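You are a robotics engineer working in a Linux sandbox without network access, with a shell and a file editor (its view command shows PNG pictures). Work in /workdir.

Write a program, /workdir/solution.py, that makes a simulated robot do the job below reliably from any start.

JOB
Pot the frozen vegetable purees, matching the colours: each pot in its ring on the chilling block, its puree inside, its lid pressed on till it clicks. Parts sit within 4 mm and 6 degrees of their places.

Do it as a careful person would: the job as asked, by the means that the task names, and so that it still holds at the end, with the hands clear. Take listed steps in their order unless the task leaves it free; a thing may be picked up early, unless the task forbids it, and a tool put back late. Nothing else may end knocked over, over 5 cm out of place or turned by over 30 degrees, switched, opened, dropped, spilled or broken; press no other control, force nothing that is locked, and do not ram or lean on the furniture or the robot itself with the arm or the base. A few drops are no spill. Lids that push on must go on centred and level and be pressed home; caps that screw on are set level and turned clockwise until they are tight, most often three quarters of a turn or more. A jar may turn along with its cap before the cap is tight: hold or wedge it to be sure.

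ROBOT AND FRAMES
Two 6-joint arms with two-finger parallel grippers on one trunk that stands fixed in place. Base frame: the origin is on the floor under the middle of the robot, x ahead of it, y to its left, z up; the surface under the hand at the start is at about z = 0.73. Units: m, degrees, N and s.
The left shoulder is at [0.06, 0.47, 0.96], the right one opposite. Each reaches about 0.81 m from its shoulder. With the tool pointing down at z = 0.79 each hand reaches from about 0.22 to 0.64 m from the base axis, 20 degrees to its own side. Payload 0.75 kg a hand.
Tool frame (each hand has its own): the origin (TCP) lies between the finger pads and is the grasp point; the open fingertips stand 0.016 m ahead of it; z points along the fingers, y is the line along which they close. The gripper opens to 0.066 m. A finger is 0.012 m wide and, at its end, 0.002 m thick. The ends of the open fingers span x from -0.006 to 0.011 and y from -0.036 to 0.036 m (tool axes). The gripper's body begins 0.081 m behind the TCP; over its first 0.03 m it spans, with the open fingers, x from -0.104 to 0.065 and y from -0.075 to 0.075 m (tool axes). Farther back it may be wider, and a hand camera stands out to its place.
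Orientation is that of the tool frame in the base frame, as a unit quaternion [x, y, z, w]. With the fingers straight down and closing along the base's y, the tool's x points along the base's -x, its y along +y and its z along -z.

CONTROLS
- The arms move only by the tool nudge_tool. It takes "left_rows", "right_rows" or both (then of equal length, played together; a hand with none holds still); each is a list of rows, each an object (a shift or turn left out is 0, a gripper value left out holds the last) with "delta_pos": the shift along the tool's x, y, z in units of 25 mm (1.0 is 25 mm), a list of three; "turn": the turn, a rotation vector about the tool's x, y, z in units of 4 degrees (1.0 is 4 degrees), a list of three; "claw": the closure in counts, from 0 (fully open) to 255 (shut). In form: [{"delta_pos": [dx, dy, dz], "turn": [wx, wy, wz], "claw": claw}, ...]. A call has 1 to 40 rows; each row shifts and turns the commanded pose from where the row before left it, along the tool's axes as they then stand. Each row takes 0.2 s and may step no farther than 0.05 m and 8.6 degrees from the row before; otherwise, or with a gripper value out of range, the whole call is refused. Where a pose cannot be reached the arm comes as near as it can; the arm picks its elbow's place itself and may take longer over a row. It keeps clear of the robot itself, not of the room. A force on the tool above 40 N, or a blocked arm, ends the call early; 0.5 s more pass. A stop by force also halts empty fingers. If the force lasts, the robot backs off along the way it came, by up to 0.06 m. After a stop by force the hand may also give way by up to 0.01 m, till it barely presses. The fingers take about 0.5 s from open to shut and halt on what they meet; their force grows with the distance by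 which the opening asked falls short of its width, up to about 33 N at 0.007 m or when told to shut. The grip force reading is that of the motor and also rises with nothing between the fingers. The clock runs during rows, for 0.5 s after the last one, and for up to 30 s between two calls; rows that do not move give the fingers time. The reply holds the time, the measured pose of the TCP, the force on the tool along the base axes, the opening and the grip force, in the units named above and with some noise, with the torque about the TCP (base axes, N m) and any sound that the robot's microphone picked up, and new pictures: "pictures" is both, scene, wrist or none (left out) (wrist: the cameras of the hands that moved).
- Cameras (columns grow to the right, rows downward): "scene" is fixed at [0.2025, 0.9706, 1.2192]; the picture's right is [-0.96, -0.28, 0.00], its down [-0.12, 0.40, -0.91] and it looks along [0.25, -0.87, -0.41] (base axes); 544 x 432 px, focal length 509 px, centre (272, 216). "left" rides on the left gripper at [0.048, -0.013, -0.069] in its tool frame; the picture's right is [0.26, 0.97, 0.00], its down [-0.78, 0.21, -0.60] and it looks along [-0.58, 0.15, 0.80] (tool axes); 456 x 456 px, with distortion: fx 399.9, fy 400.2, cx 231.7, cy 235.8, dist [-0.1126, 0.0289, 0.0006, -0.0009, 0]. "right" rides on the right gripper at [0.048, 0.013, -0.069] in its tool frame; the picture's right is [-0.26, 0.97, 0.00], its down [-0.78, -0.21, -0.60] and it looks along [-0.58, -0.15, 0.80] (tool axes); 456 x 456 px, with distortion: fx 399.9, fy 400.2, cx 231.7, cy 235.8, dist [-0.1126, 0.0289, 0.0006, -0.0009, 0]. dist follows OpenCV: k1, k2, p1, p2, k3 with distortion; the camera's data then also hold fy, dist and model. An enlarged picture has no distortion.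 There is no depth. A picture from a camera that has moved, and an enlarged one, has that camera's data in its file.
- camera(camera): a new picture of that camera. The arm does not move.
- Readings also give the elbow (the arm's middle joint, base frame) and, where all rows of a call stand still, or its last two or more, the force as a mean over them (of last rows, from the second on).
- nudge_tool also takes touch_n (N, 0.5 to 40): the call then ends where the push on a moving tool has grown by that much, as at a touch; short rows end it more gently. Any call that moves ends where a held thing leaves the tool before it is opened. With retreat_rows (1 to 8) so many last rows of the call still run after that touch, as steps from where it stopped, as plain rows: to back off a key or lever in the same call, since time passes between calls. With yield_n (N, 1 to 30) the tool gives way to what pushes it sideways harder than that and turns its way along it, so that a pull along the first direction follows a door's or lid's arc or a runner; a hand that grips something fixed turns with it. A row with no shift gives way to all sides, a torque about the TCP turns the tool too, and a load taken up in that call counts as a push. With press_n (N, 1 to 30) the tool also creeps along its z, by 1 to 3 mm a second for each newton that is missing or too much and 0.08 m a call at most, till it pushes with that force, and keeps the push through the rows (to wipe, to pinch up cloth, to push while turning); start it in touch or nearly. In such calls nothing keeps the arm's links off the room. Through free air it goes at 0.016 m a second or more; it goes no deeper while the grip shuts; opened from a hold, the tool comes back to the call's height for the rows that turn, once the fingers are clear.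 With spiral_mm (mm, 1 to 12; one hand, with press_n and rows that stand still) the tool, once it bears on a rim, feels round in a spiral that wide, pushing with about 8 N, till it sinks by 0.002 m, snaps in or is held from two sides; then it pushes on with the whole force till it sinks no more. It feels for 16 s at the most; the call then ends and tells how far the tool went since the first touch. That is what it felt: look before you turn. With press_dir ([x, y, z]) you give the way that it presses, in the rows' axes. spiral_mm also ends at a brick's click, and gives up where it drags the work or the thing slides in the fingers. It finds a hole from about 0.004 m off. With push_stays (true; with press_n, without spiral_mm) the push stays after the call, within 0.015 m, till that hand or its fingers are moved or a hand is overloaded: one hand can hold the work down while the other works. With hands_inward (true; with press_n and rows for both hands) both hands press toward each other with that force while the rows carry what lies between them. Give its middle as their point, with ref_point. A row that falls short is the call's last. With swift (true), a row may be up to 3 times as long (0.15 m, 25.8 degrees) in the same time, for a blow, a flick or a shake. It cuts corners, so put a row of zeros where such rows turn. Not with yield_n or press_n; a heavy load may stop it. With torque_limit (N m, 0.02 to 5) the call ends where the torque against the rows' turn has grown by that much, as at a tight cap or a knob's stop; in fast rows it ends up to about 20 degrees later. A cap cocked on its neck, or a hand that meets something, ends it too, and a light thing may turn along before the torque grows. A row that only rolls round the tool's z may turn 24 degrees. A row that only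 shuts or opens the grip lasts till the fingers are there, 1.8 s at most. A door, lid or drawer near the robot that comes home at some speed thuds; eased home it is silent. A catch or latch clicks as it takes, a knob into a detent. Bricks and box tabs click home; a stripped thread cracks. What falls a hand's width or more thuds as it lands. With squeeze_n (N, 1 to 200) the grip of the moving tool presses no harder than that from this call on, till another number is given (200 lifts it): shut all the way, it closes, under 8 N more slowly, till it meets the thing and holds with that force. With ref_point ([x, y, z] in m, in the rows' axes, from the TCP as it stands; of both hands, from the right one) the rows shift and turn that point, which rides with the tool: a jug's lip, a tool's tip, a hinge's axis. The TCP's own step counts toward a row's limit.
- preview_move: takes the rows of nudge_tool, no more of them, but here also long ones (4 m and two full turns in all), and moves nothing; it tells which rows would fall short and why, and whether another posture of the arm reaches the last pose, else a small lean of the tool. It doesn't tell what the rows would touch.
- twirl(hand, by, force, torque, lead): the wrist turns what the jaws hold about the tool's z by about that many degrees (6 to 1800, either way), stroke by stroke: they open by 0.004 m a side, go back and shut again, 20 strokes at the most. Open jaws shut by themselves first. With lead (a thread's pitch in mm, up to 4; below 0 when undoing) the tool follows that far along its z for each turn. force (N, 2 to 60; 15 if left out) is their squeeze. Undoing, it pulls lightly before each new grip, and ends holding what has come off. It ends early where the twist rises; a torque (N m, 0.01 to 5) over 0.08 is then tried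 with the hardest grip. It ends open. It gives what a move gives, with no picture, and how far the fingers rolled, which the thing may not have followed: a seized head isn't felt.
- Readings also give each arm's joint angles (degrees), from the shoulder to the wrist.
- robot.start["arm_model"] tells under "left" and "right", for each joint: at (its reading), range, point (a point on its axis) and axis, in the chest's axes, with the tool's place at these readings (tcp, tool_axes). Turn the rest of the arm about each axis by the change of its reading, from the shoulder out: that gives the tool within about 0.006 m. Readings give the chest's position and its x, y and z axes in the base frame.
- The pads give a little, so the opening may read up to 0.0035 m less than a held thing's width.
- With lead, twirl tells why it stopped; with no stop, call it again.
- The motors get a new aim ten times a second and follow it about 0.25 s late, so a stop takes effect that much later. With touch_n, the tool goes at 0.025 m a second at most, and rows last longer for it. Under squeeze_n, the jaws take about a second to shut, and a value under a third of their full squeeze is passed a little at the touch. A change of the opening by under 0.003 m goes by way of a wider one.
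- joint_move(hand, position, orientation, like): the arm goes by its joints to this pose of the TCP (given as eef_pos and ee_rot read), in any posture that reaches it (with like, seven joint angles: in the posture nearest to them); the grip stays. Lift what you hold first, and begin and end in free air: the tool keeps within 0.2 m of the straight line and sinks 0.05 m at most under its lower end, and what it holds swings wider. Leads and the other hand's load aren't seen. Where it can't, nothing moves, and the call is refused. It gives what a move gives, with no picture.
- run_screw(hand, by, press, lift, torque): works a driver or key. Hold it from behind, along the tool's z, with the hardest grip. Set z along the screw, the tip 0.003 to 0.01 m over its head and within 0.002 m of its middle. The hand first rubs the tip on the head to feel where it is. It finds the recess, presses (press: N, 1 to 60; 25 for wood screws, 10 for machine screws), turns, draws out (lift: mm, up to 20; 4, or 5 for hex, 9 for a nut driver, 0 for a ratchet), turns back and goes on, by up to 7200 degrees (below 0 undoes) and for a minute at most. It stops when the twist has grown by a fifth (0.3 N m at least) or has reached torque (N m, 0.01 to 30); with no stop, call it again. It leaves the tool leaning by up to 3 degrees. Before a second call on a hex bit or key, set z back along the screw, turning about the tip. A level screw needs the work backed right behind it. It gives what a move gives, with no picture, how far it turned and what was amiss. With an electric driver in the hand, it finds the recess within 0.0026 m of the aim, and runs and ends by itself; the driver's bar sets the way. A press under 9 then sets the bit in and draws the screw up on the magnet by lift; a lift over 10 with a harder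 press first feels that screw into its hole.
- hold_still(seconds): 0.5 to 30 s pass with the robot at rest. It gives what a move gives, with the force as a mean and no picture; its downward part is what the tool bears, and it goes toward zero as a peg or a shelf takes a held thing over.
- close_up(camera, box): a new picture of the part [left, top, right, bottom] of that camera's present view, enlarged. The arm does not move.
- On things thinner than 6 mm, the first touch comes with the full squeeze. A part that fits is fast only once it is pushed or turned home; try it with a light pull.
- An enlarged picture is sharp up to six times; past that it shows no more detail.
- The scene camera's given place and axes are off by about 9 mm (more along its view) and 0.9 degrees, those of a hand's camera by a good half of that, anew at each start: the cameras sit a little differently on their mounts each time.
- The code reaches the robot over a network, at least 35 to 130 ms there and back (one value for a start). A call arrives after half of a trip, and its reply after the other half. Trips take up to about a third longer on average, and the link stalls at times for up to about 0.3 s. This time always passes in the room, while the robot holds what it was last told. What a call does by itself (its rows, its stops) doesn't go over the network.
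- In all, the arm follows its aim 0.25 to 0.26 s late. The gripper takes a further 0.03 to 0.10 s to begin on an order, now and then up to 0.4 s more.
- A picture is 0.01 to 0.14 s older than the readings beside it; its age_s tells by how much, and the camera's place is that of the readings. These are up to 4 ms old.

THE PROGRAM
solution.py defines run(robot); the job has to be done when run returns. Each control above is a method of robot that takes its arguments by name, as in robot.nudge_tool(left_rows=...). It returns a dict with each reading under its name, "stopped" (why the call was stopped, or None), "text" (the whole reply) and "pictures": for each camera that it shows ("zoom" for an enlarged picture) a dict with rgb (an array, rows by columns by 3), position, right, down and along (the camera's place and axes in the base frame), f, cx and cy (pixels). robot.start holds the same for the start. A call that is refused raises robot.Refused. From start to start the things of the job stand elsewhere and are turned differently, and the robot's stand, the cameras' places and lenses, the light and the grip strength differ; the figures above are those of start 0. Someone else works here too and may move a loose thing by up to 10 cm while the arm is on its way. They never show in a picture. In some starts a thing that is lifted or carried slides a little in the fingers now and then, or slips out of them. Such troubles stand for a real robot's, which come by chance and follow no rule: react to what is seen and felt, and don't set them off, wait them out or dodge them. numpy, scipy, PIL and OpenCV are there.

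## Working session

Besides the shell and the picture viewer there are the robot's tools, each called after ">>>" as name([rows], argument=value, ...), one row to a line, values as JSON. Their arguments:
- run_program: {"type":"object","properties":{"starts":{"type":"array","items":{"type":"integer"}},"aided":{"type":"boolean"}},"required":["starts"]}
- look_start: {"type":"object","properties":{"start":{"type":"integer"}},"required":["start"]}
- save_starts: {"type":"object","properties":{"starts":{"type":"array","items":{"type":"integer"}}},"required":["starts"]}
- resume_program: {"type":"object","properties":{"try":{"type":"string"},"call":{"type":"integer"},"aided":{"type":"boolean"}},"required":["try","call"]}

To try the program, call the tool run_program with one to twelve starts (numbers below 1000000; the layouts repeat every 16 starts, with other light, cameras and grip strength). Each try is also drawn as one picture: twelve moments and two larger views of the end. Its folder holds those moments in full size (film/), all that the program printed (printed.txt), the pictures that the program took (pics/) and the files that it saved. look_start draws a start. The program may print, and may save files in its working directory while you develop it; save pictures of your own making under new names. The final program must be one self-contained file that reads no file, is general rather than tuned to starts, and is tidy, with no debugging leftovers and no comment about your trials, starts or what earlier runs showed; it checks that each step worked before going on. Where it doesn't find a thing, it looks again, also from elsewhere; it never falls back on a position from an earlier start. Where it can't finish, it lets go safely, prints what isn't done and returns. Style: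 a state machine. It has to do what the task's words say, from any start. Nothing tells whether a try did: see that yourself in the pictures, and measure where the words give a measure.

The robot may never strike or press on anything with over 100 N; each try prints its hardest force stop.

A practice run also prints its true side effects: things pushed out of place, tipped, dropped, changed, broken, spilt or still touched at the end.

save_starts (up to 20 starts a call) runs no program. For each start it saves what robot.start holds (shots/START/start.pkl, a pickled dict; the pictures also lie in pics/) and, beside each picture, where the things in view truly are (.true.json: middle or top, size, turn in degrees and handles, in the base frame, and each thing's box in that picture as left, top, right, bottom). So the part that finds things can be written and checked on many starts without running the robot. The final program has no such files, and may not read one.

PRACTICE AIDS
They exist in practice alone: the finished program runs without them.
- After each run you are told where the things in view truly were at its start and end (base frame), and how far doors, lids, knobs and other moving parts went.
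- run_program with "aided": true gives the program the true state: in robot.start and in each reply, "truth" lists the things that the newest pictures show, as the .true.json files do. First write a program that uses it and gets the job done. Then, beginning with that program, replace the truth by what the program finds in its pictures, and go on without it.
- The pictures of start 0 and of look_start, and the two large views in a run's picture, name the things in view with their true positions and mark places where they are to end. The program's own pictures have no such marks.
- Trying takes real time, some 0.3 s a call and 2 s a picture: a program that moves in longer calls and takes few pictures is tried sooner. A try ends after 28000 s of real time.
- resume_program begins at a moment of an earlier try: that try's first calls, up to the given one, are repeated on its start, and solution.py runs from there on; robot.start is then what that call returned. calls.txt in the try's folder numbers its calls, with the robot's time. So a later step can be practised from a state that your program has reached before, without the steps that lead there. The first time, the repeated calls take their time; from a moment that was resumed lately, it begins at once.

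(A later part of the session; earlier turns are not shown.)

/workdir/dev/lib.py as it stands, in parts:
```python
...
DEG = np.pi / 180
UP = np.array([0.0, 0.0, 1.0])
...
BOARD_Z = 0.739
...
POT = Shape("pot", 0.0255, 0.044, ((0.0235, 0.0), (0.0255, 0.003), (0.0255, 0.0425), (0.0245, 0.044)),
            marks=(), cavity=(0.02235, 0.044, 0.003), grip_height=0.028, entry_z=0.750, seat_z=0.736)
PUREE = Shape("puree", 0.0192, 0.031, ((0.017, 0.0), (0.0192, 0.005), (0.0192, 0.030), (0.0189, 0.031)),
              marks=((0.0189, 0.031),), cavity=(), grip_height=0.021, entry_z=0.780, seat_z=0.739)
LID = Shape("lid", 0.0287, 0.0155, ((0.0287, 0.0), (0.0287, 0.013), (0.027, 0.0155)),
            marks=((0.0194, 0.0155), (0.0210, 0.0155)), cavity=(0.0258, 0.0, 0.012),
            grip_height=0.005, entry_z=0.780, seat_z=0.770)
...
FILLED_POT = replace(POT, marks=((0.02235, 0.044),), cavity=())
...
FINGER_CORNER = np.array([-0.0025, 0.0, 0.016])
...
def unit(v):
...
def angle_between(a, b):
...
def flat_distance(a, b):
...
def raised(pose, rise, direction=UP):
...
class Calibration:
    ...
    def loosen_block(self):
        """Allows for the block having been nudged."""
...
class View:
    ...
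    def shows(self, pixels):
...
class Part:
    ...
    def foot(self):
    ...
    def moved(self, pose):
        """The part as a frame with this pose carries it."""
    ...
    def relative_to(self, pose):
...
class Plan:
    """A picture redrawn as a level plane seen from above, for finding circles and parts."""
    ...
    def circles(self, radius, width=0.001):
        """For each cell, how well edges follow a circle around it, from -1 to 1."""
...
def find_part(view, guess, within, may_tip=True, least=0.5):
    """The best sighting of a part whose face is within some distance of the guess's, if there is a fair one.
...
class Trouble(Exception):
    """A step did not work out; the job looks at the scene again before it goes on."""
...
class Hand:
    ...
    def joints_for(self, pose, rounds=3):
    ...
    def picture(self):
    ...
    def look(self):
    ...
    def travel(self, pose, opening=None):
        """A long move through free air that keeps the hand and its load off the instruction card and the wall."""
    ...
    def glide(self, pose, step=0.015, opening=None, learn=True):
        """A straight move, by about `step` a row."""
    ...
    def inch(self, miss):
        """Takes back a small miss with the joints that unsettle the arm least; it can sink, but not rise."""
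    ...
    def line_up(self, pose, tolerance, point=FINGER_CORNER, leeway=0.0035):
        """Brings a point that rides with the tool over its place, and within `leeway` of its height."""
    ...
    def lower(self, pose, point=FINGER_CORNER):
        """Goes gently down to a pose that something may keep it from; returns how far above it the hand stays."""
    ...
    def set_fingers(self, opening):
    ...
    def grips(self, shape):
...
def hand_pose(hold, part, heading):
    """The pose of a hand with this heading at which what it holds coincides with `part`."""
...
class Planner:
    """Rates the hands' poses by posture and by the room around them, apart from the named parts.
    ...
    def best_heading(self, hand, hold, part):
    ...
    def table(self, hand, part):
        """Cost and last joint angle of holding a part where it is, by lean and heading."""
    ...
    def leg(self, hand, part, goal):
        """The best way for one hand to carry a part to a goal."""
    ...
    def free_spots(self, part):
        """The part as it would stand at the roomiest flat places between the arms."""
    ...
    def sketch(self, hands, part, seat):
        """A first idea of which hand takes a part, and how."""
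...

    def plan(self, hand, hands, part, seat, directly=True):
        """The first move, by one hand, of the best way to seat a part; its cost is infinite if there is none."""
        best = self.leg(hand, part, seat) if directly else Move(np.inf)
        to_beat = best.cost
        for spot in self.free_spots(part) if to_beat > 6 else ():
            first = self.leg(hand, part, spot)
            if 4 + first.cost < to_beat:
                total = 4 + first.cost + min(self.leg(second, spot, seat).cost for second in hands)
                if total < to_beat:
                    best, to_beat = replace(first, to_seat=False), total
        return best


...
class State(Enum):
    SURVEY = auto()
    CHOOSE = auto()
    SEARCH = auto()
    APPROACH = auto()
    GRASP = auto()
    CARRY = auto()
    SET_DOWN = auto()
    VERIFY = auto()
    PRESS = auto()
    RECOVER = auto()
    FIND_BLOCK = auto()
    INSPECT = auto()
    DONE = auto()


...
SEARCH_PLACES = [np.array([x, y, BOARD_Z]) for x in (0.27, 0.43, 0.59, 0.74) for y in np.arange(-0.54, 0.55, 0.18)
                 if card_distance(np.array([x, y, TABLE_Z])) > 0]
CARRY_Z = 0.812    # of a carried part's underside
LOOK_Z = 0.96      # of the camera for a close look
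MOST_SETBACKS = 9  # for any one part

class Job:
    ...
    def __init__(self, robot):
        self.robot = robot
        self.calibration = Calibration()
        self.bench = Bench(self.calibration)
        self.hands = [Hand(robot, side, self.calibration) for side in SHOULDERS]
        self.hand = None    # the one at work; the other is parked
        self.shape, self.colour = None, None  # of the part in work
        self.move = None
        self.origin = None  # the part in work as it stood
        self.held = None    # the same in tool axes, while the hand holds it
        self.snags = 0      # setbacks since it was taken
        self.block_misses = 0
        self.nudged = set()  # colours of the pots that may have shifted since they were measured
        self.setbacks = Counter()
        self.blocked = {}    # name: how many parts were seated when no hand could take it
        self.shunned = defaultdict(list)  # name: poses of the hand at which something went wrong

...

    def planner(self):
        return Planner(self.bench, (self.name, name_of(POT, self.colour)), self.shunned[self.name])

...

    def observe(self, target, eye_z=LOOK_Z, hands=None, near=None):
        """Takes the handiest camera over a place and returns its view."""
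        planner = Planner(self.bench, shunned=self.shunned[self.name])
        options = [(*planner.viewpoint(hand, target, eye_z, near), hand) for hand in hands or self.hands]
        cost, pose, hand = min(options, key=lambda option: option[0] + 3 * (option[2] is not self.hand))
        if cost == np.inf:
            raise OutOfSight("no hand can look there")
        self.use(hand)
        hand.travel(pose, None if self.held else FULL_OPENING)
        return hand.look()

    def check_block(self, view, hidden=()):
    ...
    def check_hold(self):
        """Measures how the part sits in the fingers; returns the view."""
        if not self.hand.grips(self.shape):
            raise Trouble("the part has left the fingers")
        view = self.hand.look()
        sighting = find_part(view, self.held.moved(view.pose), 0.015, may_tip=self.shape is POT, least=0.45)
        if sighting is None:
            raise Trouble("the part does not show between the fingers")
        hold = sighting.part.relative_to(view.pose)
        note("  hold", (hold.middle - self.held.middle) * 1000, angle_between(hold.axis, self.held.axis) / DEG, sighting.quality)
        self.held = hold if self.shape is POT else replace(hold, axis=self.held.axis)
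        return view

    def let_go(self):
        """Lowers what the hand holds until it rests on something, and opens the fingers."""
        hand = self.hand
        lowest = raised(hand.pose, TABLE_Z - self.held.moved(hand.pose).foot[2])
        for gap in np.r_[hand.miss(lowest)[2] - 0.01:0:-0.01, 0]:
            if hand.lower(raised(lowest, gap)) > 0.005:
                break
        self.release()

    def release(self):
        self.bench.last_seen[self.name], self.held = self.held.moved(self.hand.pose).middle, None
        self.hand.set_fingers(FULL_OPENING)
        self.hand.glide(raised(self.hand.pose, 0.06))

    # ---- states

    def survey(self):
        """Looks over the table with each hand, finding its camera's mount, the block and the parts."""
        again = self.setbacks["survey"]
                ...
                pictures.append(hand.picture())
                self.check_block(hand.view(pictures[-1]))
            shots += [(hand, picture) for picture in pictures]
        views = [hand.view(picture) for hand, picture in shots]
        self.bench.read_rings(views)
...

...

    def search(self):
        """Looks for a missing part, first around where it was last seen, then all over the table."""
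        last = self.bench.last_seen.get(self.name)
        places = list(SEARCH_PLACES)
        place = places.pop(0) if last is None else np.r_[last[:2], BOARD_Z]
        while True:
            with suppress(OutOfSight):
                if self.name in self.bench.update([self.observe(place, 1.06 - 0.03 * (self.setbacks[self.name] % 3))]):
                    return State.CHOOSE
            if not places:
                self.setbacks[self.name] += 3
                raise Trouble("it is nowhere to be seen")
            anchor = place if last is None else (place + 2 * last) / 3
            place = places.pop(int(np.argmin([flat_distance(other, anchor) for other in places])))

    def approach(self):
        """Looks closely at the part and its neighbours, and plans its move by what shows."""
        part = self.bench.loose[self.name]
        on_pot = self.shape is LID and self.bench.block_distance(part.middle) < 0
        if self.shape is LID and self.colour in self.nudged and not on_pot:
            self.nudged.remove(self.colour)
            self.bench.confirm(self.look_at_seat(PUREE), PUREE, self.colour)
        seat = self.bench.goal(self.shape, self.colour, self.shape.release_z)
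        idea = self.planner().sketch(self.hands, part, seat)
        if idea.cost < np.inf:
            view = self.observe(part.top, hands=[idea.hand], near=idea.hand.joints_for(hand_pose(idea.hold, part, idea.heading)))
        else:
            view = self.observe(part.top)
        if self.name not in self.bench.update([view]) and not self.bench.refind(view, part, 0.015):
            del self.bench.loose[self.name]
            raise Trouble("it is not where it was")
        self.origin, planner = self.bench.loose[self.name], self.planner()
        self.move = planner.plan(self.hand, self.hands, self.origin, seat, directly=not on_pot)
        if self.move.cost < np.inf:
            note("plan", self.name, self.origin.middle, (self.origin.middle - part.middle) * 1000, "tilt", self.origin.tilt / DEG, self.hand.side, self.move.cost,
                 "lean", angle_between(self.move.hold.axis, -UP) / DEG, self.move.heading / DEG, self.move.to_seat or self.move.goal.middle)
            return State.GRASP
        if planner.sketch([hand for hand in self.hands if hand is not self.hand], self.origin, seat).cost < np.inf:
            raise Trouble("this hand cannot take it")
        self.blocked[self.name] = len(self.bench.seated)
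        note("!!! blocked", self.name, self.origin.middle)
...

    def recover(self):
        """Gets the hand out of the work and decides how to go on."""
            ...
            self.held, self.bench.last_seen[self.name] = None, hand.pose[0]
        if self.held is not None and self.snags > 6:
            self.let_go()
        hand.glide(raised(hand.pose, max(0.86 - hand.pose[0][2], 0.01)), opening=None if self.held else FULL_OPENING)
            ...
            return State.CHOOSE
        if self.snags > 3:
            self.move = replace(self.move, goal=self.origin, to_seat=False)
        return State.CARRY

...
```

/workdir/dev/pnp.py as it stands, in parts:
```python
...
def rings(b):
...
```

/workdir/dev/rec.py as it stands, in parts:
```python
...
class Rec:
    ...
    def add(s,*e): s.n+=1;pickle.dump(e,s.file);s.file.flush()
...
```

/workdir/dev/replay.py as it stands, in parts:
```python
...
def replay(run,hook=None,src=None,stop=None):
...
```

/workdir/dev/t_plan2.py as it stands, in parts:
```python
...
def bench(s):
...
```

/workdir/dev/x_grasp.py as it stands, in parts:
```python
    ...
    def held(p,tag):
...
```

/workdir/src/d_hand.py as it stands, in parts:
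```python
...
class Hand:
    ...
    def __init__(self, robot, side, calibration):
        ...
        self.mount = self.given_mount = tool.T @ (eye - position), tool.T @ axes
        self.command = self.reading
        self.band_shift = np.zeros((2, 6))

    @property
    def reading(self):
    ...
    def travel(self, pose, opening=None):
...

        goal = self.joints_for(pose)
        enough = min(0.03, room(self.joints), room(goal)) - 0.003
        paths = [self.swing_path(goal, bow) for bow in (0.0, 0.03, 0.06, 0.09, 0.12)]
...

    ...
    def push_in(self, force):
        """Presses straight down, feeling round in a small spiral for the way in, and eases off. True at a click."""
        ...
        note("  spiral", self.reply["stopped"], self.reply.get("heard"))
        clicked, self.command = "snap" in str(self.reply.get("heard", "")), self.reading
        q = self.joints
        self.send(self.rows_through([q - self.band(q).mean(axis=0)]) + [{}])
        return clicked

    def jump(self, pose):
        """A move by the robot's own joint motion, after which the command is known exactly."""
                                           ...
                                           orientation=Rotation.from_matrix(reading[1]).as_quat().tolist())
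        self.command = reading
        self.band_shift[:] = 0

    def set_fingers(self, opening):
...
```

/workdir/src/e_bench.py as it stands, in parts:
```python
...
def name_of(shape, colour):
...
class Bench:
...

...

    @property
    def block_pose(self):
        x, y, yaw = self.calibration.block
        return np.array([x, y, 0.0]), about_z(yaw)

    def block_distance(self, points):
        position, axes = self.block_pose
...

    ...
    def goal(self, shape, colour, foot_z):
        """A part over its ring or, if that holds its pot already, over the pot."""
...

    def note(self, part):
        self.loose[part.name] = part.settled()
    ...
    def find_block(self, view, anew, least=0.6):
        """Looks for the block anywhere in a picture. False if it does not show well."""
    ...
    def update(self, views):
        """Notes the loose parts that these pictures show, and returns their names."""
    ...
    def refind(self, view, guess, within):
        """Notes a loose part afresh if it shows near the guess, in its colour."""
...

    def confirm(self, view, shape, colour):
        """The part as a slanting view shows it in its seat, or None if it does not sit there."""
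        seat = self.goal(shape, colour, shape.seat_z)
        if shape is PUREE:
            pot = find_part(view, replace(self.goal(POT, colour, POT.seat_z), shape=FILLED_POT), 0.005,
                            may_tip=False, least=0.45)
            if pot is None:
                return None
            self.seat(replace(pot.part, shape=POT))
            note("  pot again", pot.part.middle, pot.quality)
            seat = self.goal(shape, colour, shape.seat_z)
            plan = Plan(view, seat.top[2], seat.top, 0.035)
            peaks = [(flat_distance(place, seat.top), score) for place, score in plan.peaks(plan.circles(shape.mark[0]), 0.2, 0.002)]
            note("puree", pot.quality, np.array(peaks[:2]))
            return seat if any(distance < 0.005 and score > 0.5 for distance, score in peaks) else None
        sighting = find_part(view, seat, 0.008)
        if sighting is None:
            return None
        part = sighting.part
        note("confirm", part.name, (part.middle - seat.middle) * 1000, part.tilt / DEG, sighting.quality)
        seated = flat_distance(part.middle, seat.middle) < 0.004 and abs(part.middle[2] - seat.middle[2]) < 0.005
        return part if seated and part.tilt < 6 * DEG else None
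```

```bash
cd /workdir; python3 - <<'EOF'
def sub(path, old, new):
    s=open(path).read()
    assert s.count(old)==1, (path, old, s.count(old))
    open(path,'w').write(s.replace(old,new))
def between(path, a, b, new):
    s=open(path).read()
    i=s.index(a); j=s.index(b,i) if b else len(s)
    open(path,'w').write(s[:i]+new+s[j:])
e='src/e_bench.py'
between(e,'    def confirm(self',None,'''    def confirm(self, view, shape, colour):
        """The part as a slanting view shows it in its seat, or None if it does not sit there."""
        seat = self.goal(shape, colour, shape.seat_z)
        if shape is PUREE:
            pot = find_part(view, replace(self.goal(POT, colour, POT.seat_z), shape=FILLED_POT), 0.005, least=0.45)
            if pot is None:
                return None
            self.seat(replace(pot.part, shape=POT))
            seat = self.goal(shape, colour, shape.seat_z)
            plan = Plan(view, seat.top[2], seat.top, 0.035)
            peaks = plan.peaks(plan.circles(shape.marks[0][0]), 0.5, 0.002)
            note("puree", pot.part.middle, pot.quality, [(np.round((place - seat.top)[:2] * 1000, 1).tolist(), round(float(score), 2)) for place, score in peaks[:2]])
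            tops = [place for place, _ in peaks if flat_distance(place, seat.top) < 0.005]
            return replace(seat, middle=seat.middle + tops[0] - seat.top) if tops else None
        sighting = find_part(view, seat, 0.008, margin=8)
        if sighting is None:
            return None
        part = sighting.part
        note("confirm", part.name, (part.middle - seat.middle) * 1000, part.tilt / DEG, sighting.quality)
        seated = flat_distance(part.middle, seat.middle) < 0.004 and abs(part.middle[2] - seat.middle[2]) < 0.005
        return part if seated and part.tilt < 6 * DEG else None
''')
sub(e,'''    def note(self, part):''','''    def centre_pot(self, colour):
        """Moves a pot, as it is known, to where both it and its puree are nearest to the middle of their ring."""
        pot, puree = (self.seated[name_of(shape, colour)] for shape in (POT, PUREE))
        shift = (self.rings[colour] - 0.6 * pot.middle - 0.4 * puree.middle) * [1, 1, 0]
        pot.middle, puree.middle = pot.middle + shift, puree.middle + shift

    def note(self, part):''')

f='src/f_plan.py'
between(f,'    def plan(self',None,'''    def plan(self, hand, hands, part, seat):
        """The first move, by one hand, of the best way to seat a part; its cost is infinite if there is none."""
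        best = self.leg(hand, part, seat)
        to_beat = best.cost
        for spot in self.free_spots(part) if to_beat > 6 else ():
            first = self.leg(hand, part, spot)
            if 4 + first.cost < to_beat:
                total = 4 + first.cost + min(self.leg(second, spot, seat).cost for second in hands)
                if total < to_beat:
                    best, to_beat = replace(first, to_seat=False), total
        return best

    def spot_for(self, hand, hold, hands, seat):
        """Where a hand can best set down what it holds, for a new grasp; None if it reaches no free spot."""
        best, to_beat = None, np.inf
        for spot in self.free_spots(hold):
            cost = self.best_heading(hand, hold, spot)[0]
            if cost < to_beat:
                cost += min(100, *(self.leg(second, spot, seat).cost for second in hands))
                if cost < to_beat:
                    best, to_beat = spot, cost
        return best
''')

g='src/g_job.py'
sub(g,'''    SET_DOWN = auto()
    VERIFY = auto()
    PRESS = auto()
''','''    AIM = auto()
    INSERT = auto()
    PRESS = auto()
    SET_ASIDE = auto()
    VERIFY = auto()
''')
sub(g,'''        self.nudged = set()  # colours of the pots that may have shifted since they were measured
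''','')
sub(g,'''    def planner(self):''','''    @property
    def seat(self):
        """The part in work as deep in its seat as the hand takes it."""
        return self.bench.goal(self.shape, self.colour, PUREE_DROP_Z if self.shape is PUREE else self.shape.seat_z)

    def planner(self):''')
sub(g,'''LOOK_Z = 0.96 ''','''PUREE_DROP_Z = 0.767  # of a puree's underside when it is let go, with the fingertips well over the pot's rim
LOOK_Z = 0.96 ''')
sub(g,'''        sighting = find_part(view, self.held.moved(view.pose), 0.015, may_tip=self.shape is POT, least=0.45)
''','''        margin = None if self.shape is PUREE else 8  # a held puree does not show how it leans
        sighting = find_part(view, self.held.moved(view.pose), 0.015, margin, least=0.45)
''')
sub(g,'''        self.held = hold if self.shape is POT else replace(hold, axis=self.held.axis)
        return view
''','''        self.held = hold
        return view

    def take_aim(self):
        """Measures the hold and, over the block, the block's place, in one picture."""
        view = self.check_hold()
        if self.move.to_seat:
            self.check_block(view, [self.held.moved(view.pose)])

    def pose_over_goal(self, foot_z):
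        """The hand's pose that has the held part level over its goal, with its underside at this height."""
        if self.move.to_seat:
            return hand_pose(self.held, self.bench.goal(self.shape, self.colour, foot_z), self.move.heading)
        return raised(hand_pose(self.held, self.move.goal, self.move.heading), foot_z - self.move.goal.foot[2])

    def lower_to(self, foot_z):
        """Lowers the held part over its goal; returns how far above that height it stays."""
        short = self.hand.lower(self.pose_over_goal(foot_z), self.held.foot)
        note("lower", self.hand.miss(self.pose_over_goal(foot_z), self.held.foot) * 1000, self.hand.reply[f"{self.hand.side}_force"])
        return short
''')
sub(g,'''                self.check_block(hand.view(pictures[-1]))
''','''                if not self.bench.find_block(hand.view(pictures[-1]), anew=False):
                    self.check_block(hand.view(pictures[-1]))
''')
between(g,'    def search(self):','    def recover(self):','''    def search(self):
        """Looks for a missing part, first from two sides where it was last seen, then all over the table."""
        last = self.bench.last_seen.get(self.name)
        height = 1.05 - 0.03 * (self.setbacks[self.name] % 3)
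        looks = [] if last is None else [(np.r_[last[:2], BOARD_Z], eye_z) for eye_z in (height, LOOK_Z)]
        places = list(SEARCH_PLACES)
        while places:
            anchor = self.hand.pose[0] if not looks else looks[-1][0] if last is None else (looks[-1][0] + 2 * last) / 3
            looks.append((places.pop(int(np.argmin([flat_distance(place, anchor) for place in places]))), height))
        taken = []
        for place, eye_z in looks:
            with suppress(OutOfSight):
                if self.name in self.bench.update([self.observe(place, eye_z, unlike=taken[-1:])]):
                    return State.CHOOSE
                taken.append(self.hand.pose)
        self.setbacks[self.name] += 3
        raise Trouble("it is nowhere to be seen")

    def approach(self):
        """Looks closely at the part and its neighbours, and plans its move by what shows."""
        part = self.bench.loose[self.name]
        idea = self.planner().sketch(self.hands, part, self.seat)
        if idea.cost < np.inf:
            view = self.observe(part.face, hands=[idea.hand], near=idea.hand.joints_for(hand_pose(idea.hold, part, idea.heading)))
        else:
            view = self.observe(part.face)
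        if self.name not in self.bench.update([view]) and not self.bench.refind(view, part, 0.015):
            del self.bench.loose[self.name]
            raise Trouble("it is not where it was")
        self.origin, planner = self.bench.loose[self.name], self.planner()
        self.move = planner.plan(self.hand, self.hands, self.origin, self.seat)
        if self.move.cost < np.inf:
            note("plan", self.name, self.origin.middle, (self.origin.middle - part.middle) * 1000, "tilt", self.origin.tilt / DEG, self.hand.side, self.move.cost,
                 "lean", angle_between(self.move.hold.axis, -UP) / DEG, self.move.heading / DEG, self.move.to_seat or self.move.goal.middle)
            return State.GRASP
        if planner.sketch([hand for hand in self.hands if hand is not self.hand], self.origin, self.seat).cost < np.inf:
            raise Trouble("this hand cannot take it")
        self.blocked[self.name] = len(self.bench.seated)
        note("!!! blocked", self.name, self.origin.middle, self.origin.axis)
        return State.CHOOSE

    def grasp(self):
        """Finds the part once more from just above, takes it and lifts it."""
        hand, move, shape = self.hand, self.move, self.shape
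        hand.travel(raised(hand_pose(move.hold, self.origin, move.heading), 0.06, self.origin.axis))
        sighting = find_part(hand.look(), self.origin, 0.012)
        if sighting is None:
            raise Trouble("it does not show under the hand")
        note("  hover", (sighting.part.middle - self.origin.middle) * 1000, sighting.quality)
        self.origin = sighting.part
        pose = hand_pose(move.hold, self.origin, move.heading)
        hand.line_up(raised(pose, shape.height - shape.grip_height + 0.008, self.origin.axis), 0.002)
        if hand.lower(pose) > 0.004:
            raise Trouble("the fingers met something on the way down")
        note("  down", hand.miss(pose) * 1000, hand.joints / DEG)
        hold = self.origin.relative_to(hand.pose)
        hand.set_fingers(0.0)
        if not hand.grips(shape):
            raise Trouble("the fingers did not close on it")
        self.held, self.snags = replace(hold, middle=hold.middle * [1, 0, 1], axis=unit(hold.axis * [1, 0, 1])), 0
        del self.bench.loose[self.name]
        hand.glide(raised(pose, max(CARRY_Z - self.origin.foot[2], 0.03)))
        self.check_hold()
        return State.CARRY

    def carry(self):
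        if self.move.to_seat:
            self.move.goal = self.seat
        cost, self.move.heading = self.planner().best_heading(self.hand, self.held, self.move.goal)
        if cost == np.inf:
            self.snags = max(self.snags, SNAGS_PER_HOLD)
            raise Trouble("it cannot be set down as it is held")
        self.hand.travel(self.pose_over_goal(CARRY_Z))
        return State.AIM

    def aim(self):
        """Lines the part up just over its goal, by fresh pictures."""
        to_seat = self.move.to_seat
        entry_z = self.shape.entry_z if to_seat else self.move.goal.foot[2]
        self.calibration.loosen_block()
        self.take_aim()
        self.hand.glide(self.pose_over_goal(entry_z + 0.012))
        self.take_aim()
        self.hand.line_up(self.pose_over_goal(entry_z + 0.004), 0.0012 if to_seat else 0.003, self.held.foot)
        note("lined", self.hand.miss(self.pose_over_goal(entry_z + 0.004), self.held.foot) * 1000, self.hand.joints / DEG)
        return State.SET_ASIDE if not to_seat else State.PRESS if self.shape is LID else State.INSERT

    def insert(self):
        """Lowers a pot into its ring, or a puree into its pot's mouth, and lets go."""
        shape, hand = self.shape, self.hand
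        release_z = shape.seat_z
        if shape is PUREE:
            grip_height = (FINGER_CORNER - self.held.foot) @ self.held.axis
            release_z = PUREE_DROP_Z + np.clip(shape.grip_height - grip_height, -0.002, 0.006)
        stuck = self.lower_to(shape.entry_z - 0.007) > 0.0045 or self.lower_to(release_z) > 0.0045
        if stuck and shape is POT:
            hand.push_in(8)
            stuck = hand.miss(self.pose_over_goal(release_z), self.held.foot)[2] > 0.0045
        if stuck:
            raise Trouble("it does not go down all the way")
        self.release()
        return State.VERIFY

    def press(self):
        """Presses the lid on until it clicks, draws its pot to the middle of the ring, and lets go."""
        hand = self.hand
        for force in (16, 26):
            clicked = hand.push_in(force)
            miss = hand.miss(self.pose_over_goal(LID.seat_z), self.held.foot)
            note("pushed", clicked, miss * 1000, hand.reply[f"{hand.side}_force"])
            if clicked or np.linalg.norm(miss) > 0.005:
                break
        self.bench.centre_pot(self.colour)
        if not clicked:
            raise Trouble("it did not click")
        self.bench.seat(self.seat)
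        with suppress(Trouble):
            self.take_aim()
            for _ in range(4):
                miss = hand.miss(self.pose_over_goal(LID.seat_z), self.held.foot) * [1, 1, 0]
                note("  centre", miss * 1000)
                if np.linalg.norm(miss) < 0.0008:
                    break
                hand.inch(miss)
        self.release()
        return State.CHOOSE

    def set_aside(self):
        if self.lower_to(self.move.goal.foot[2]) > 0.015:
            raise Trouble("it does not go down all the way")
        self.bench.note(self.move.goal)
        self.release()
        return State.CHOOSE

    def look_at_seat(self, shape):
        seat = self.bench.goal(shape, self.colour, shape.seat_z)
        view = self.observe(seat.top)
        self.check_block(view, [seat])
        return view

    def verify(self):
        """Checks by a slanting look, or by two, that the part sits where it belongs."""
        for _ in range(2):
            view = self.look_at_seat(self.shape)
            part = self.bench.confirm(view, self.shape, self.colour)
            if part is not None:
                self.bench.seat(part)
                return State.CHOOSE
            self.shunned[self.name].append(self.hand.pose)
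        self.bench.refind(view, self.bench.goal(self.shape, self.colour, self.shape.entry_z - 0.005), 0.03)
        raise Trouble("it does not sit in its place")

''')
sub(g,'''MOST_SETBACKS = 9  # for any one part''','''MOST_SETBACKS = 12  # for any one part
SNAGS_PER_HOLD = 2  # after more, the part is set aside and grasped anew''')
sub(g,'''    def observe(self, target, eye_z=LOOK_Z, hands=None, near=None):
        """Takes the handiest camera over a place and returns its view."""
        planner = Planner(self.bench, shunned=self.shunned[self.name])''','''    def observe(self, target, eye_z=LOOK_Z, hands=None, near=None, unlike=()):
        """Takes the handiest camera over a place and returns its view."""
        planner = Planner(self.bench, shunned=[*self.shunned[self.name], *unlike])''')
sub(g,'''        if self.held is not None and self.snags > 6:
''','''        if self.held is not None and self.snags > 2 * SNAGS_PER_HOLD + 1:
''')
sub(g,'''        if self.snags > 3:
            self.move = replace(self.move, goal=self.origin, to_seat=False)
''','''        if self.snags > SNAGS_PER_HOLD:
            spot = self.planner().spot_for(hand, self.held, self.hands, self.seat)
            self.move = replace(self.move, goal=spot or self.origin, to_seat=False)
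''')
EOF
cat > dev/check.py <<'EOF'
"""pyflakes-like check for undefined names"""
import ast,builtins,sys
src=open(sys.argv[1]).read();t=ast.parse(src)
names=set(dir(builtins))|{'note'}
for n in ast.walk(t):
    if isinstance(n,(ast.FunctionDef,ast.ClassDef)): names.add(n.name)
    elif isinstance(n,ast.arg): names.add(n.arg)
    elif isinstance(n,ast.Name) and isinstance(n.ctx,(ast.Store,ast.Del)): names.add(n.id)
    elif isinstance(n,ast.alias): names.add((n.asname or n.name).split('.')[0])
    elif isinstance(n,ast.ExceptHandler) and n.name: names.add(n.name)
used={n.id for n in ast.walk(t) if isinstance(n,ast.Name) and isinstance(n.ctx,ast.Load)}
print('undefined',used-names)
attrs={n.attr for n in ast.walk(t) if isinstance(n,ast.Attribute) and isinstance(n.ctx,ast.Load)}
top=[n.name for n in ast.walk(t) if isinstance(n,(ast.FunctionDef,ast.ClassDef))]+[x.id for n in t.body if isinstance(n,ast.Assign) for tt in n.targets for x in ast.walk(tt) if isinstance(x,ast.Name)]
print('unused',[n for n in top if n not in used and n not in attrs and not n.startswith('__')])
import numpy,cv2
defined={n.attr for n in ast.walk(t) if isinstance(n,ast.Attribute) and isinstance(n.ctx,ast.Store)}|names
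from scipy.spatial.transform import Rotation
known=set().union(*map(dir,(numpy,numpy.ndarray,numpy.linalg,cv2,list,dict,str,set,Rotation)))
print('unknown attrs',attrs-defined-known)
EOF
./build.sh dev; python3 dev/check.py dev/lib.py; grep -n "may_tip" src/*
```

```text
undefined set()
unused ['survey', 'choose', 'search', 'approach', 'grasp', 'carry', 'aim', 'insert', 'press', 'set_aside', 'verify', 'recover', 'inspect']
unknown attrs {'joint_move', 'nudge_tool', 'Refused', 'camera'}
```

```bash
cd /workdir; cat > dev/ed.py <<'EOF'
def sub(path, old, new):
    path='/workdir/src/'+path if '/' not in path else path
    s=open(path).read()
    assert s.count(old)==1, (path, old, s.count(old))
    open(path,'w').write(s.replace(old,new))
def between(path, a, b, new):
    path='/workdir/src/'+path if '/' not in path else path
    s=open(path).read()
    i=s.index(a); j=s.index(b,i) if b else len(s)
    open(path,'w').write(s[:i]+new+s[j:])
A,B,C,D,E,F,G='a_base.py b_view.py c_scene.py d_hand.py e_bench.py f_plan.py g_job.py'.split()
EOF
cd dev; python3 - <<'EOF'
from ed import *
sub(D,'''        self.command = self.reading
        self.band_shift = np.zeros((2, 6))
''','''        self.command = self.reading
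        self.adrift = False  # the command is known only roughly, as after a stop
        self.band_shift = np.zeros((2, 6))
''')
sub(D,'''                self.command = self.reading
                raise''','''                self.command, self.adrift = self.reading, True
                raise''')
sub(D,'''        clicked, self.command = "snap" in str(self.reply.get("heard", "")), self.reading
        q = self.joints
''','''        self.command, self.adrift = self.reading, True
        clicked, q = "snap" in str(self.reply.get("heard", "")), self.joints
''')
sub(D,'''        self.command = reading
        self.band_shift[:] = 0
''','''        self.command, self.adrift = reading, False
        self.band_shift[:] = 0
''')
sub(D,'''        goal = self.joints_for(pose)
        enough''','''        if self.adrift:
            self.jump(raised(self.pose, 0.01))
        goal = self.joints_for(pose)
        enough''')
sub(G,'self.setbacks[self.name] += 3\n','self.setbacks[self.name] += MOST_SETBACKS // 2\n')
EOF
cd ..; ./build.sh dev; python3 dev/check.py dev/lib.py; cd dev; cat > t_rep.py <<'EOF'
"""replay the start of an old log with the current source, as far as the calls agree"""
from replay import *
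import time
t=time.time()
m,job,r=replay(sys.argv[1],lambda m,job,r,*a:print(r.i,*a),src='/workdir/dev/lib.py',stop=int(sys.argv[2]))
print(time.time()-t)
EOF
python3 t_rep.py 014_start7 60 2>&1 | tail -22;  python3 t_rep.py 014_start4 75 2>&1 | tail -12
```

```text
undefined set()
unused ['survey', 'choose', 'search', 'approach', 'grasp', 'carry', 'aim', 'insert', 'press', 'set_aside', 'verify', 'recover', 'inspect']
unknown attrs {'joint_move', 'Refused', 'nudge_tool', 'camera'}
16   block 0.8427230046948356 0.958217270194986 2.3500798053420415
18   block 0.92018779342723 0.9846938775510204 1.729316021019915
20   block 0.7676056338028169 0.926605504587156 0.611489128220904
22   block 0.6549295774647887 0.96415770609319 2.7241331116006253
37   block 0.7981220657276995 0.9176470588235294 8.916054447624681
39   block 0.9436619718309859 0.9601990049751243 8.139779929422719
call 40 is joint_move, not nudge_tool
6.767035961151123
59 plan red pot [0.22 0.34 0.75] [ 1.39 -2.41  0.41] tilt 0.0 left 0.634784911611699 lean 29.999999999999996 -161.06260023049077 [0.33 0.08 0.75]
61   hover [-0.22 -0.65  0.55] 1.0
62   steps 1
63   down [0.33 0.59 0.98] [-20.24  19.52 136.56 -23.8   52.18 -17.07]
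66   hold [ 0.17 -0.08  0.21] 0.1467828990724084 0.8870967741935484
68   hold [-0.08  0.02  0.08] 0.06031819776220656 0.9153439153439153
70   hold [-0.01 -0.01  0.  ] 0.007913752163250848 0.9153439153439153
71   steps 1
71 lined [ 0.74 -0.2   1.25] [-43.38  44.47  81.89 -31.6   66.36 -56.57]
74 lower [ 0.48 -1.5   2.36] [1.9, 0.3, 8.0]
end at 75
49.81245493888855
```

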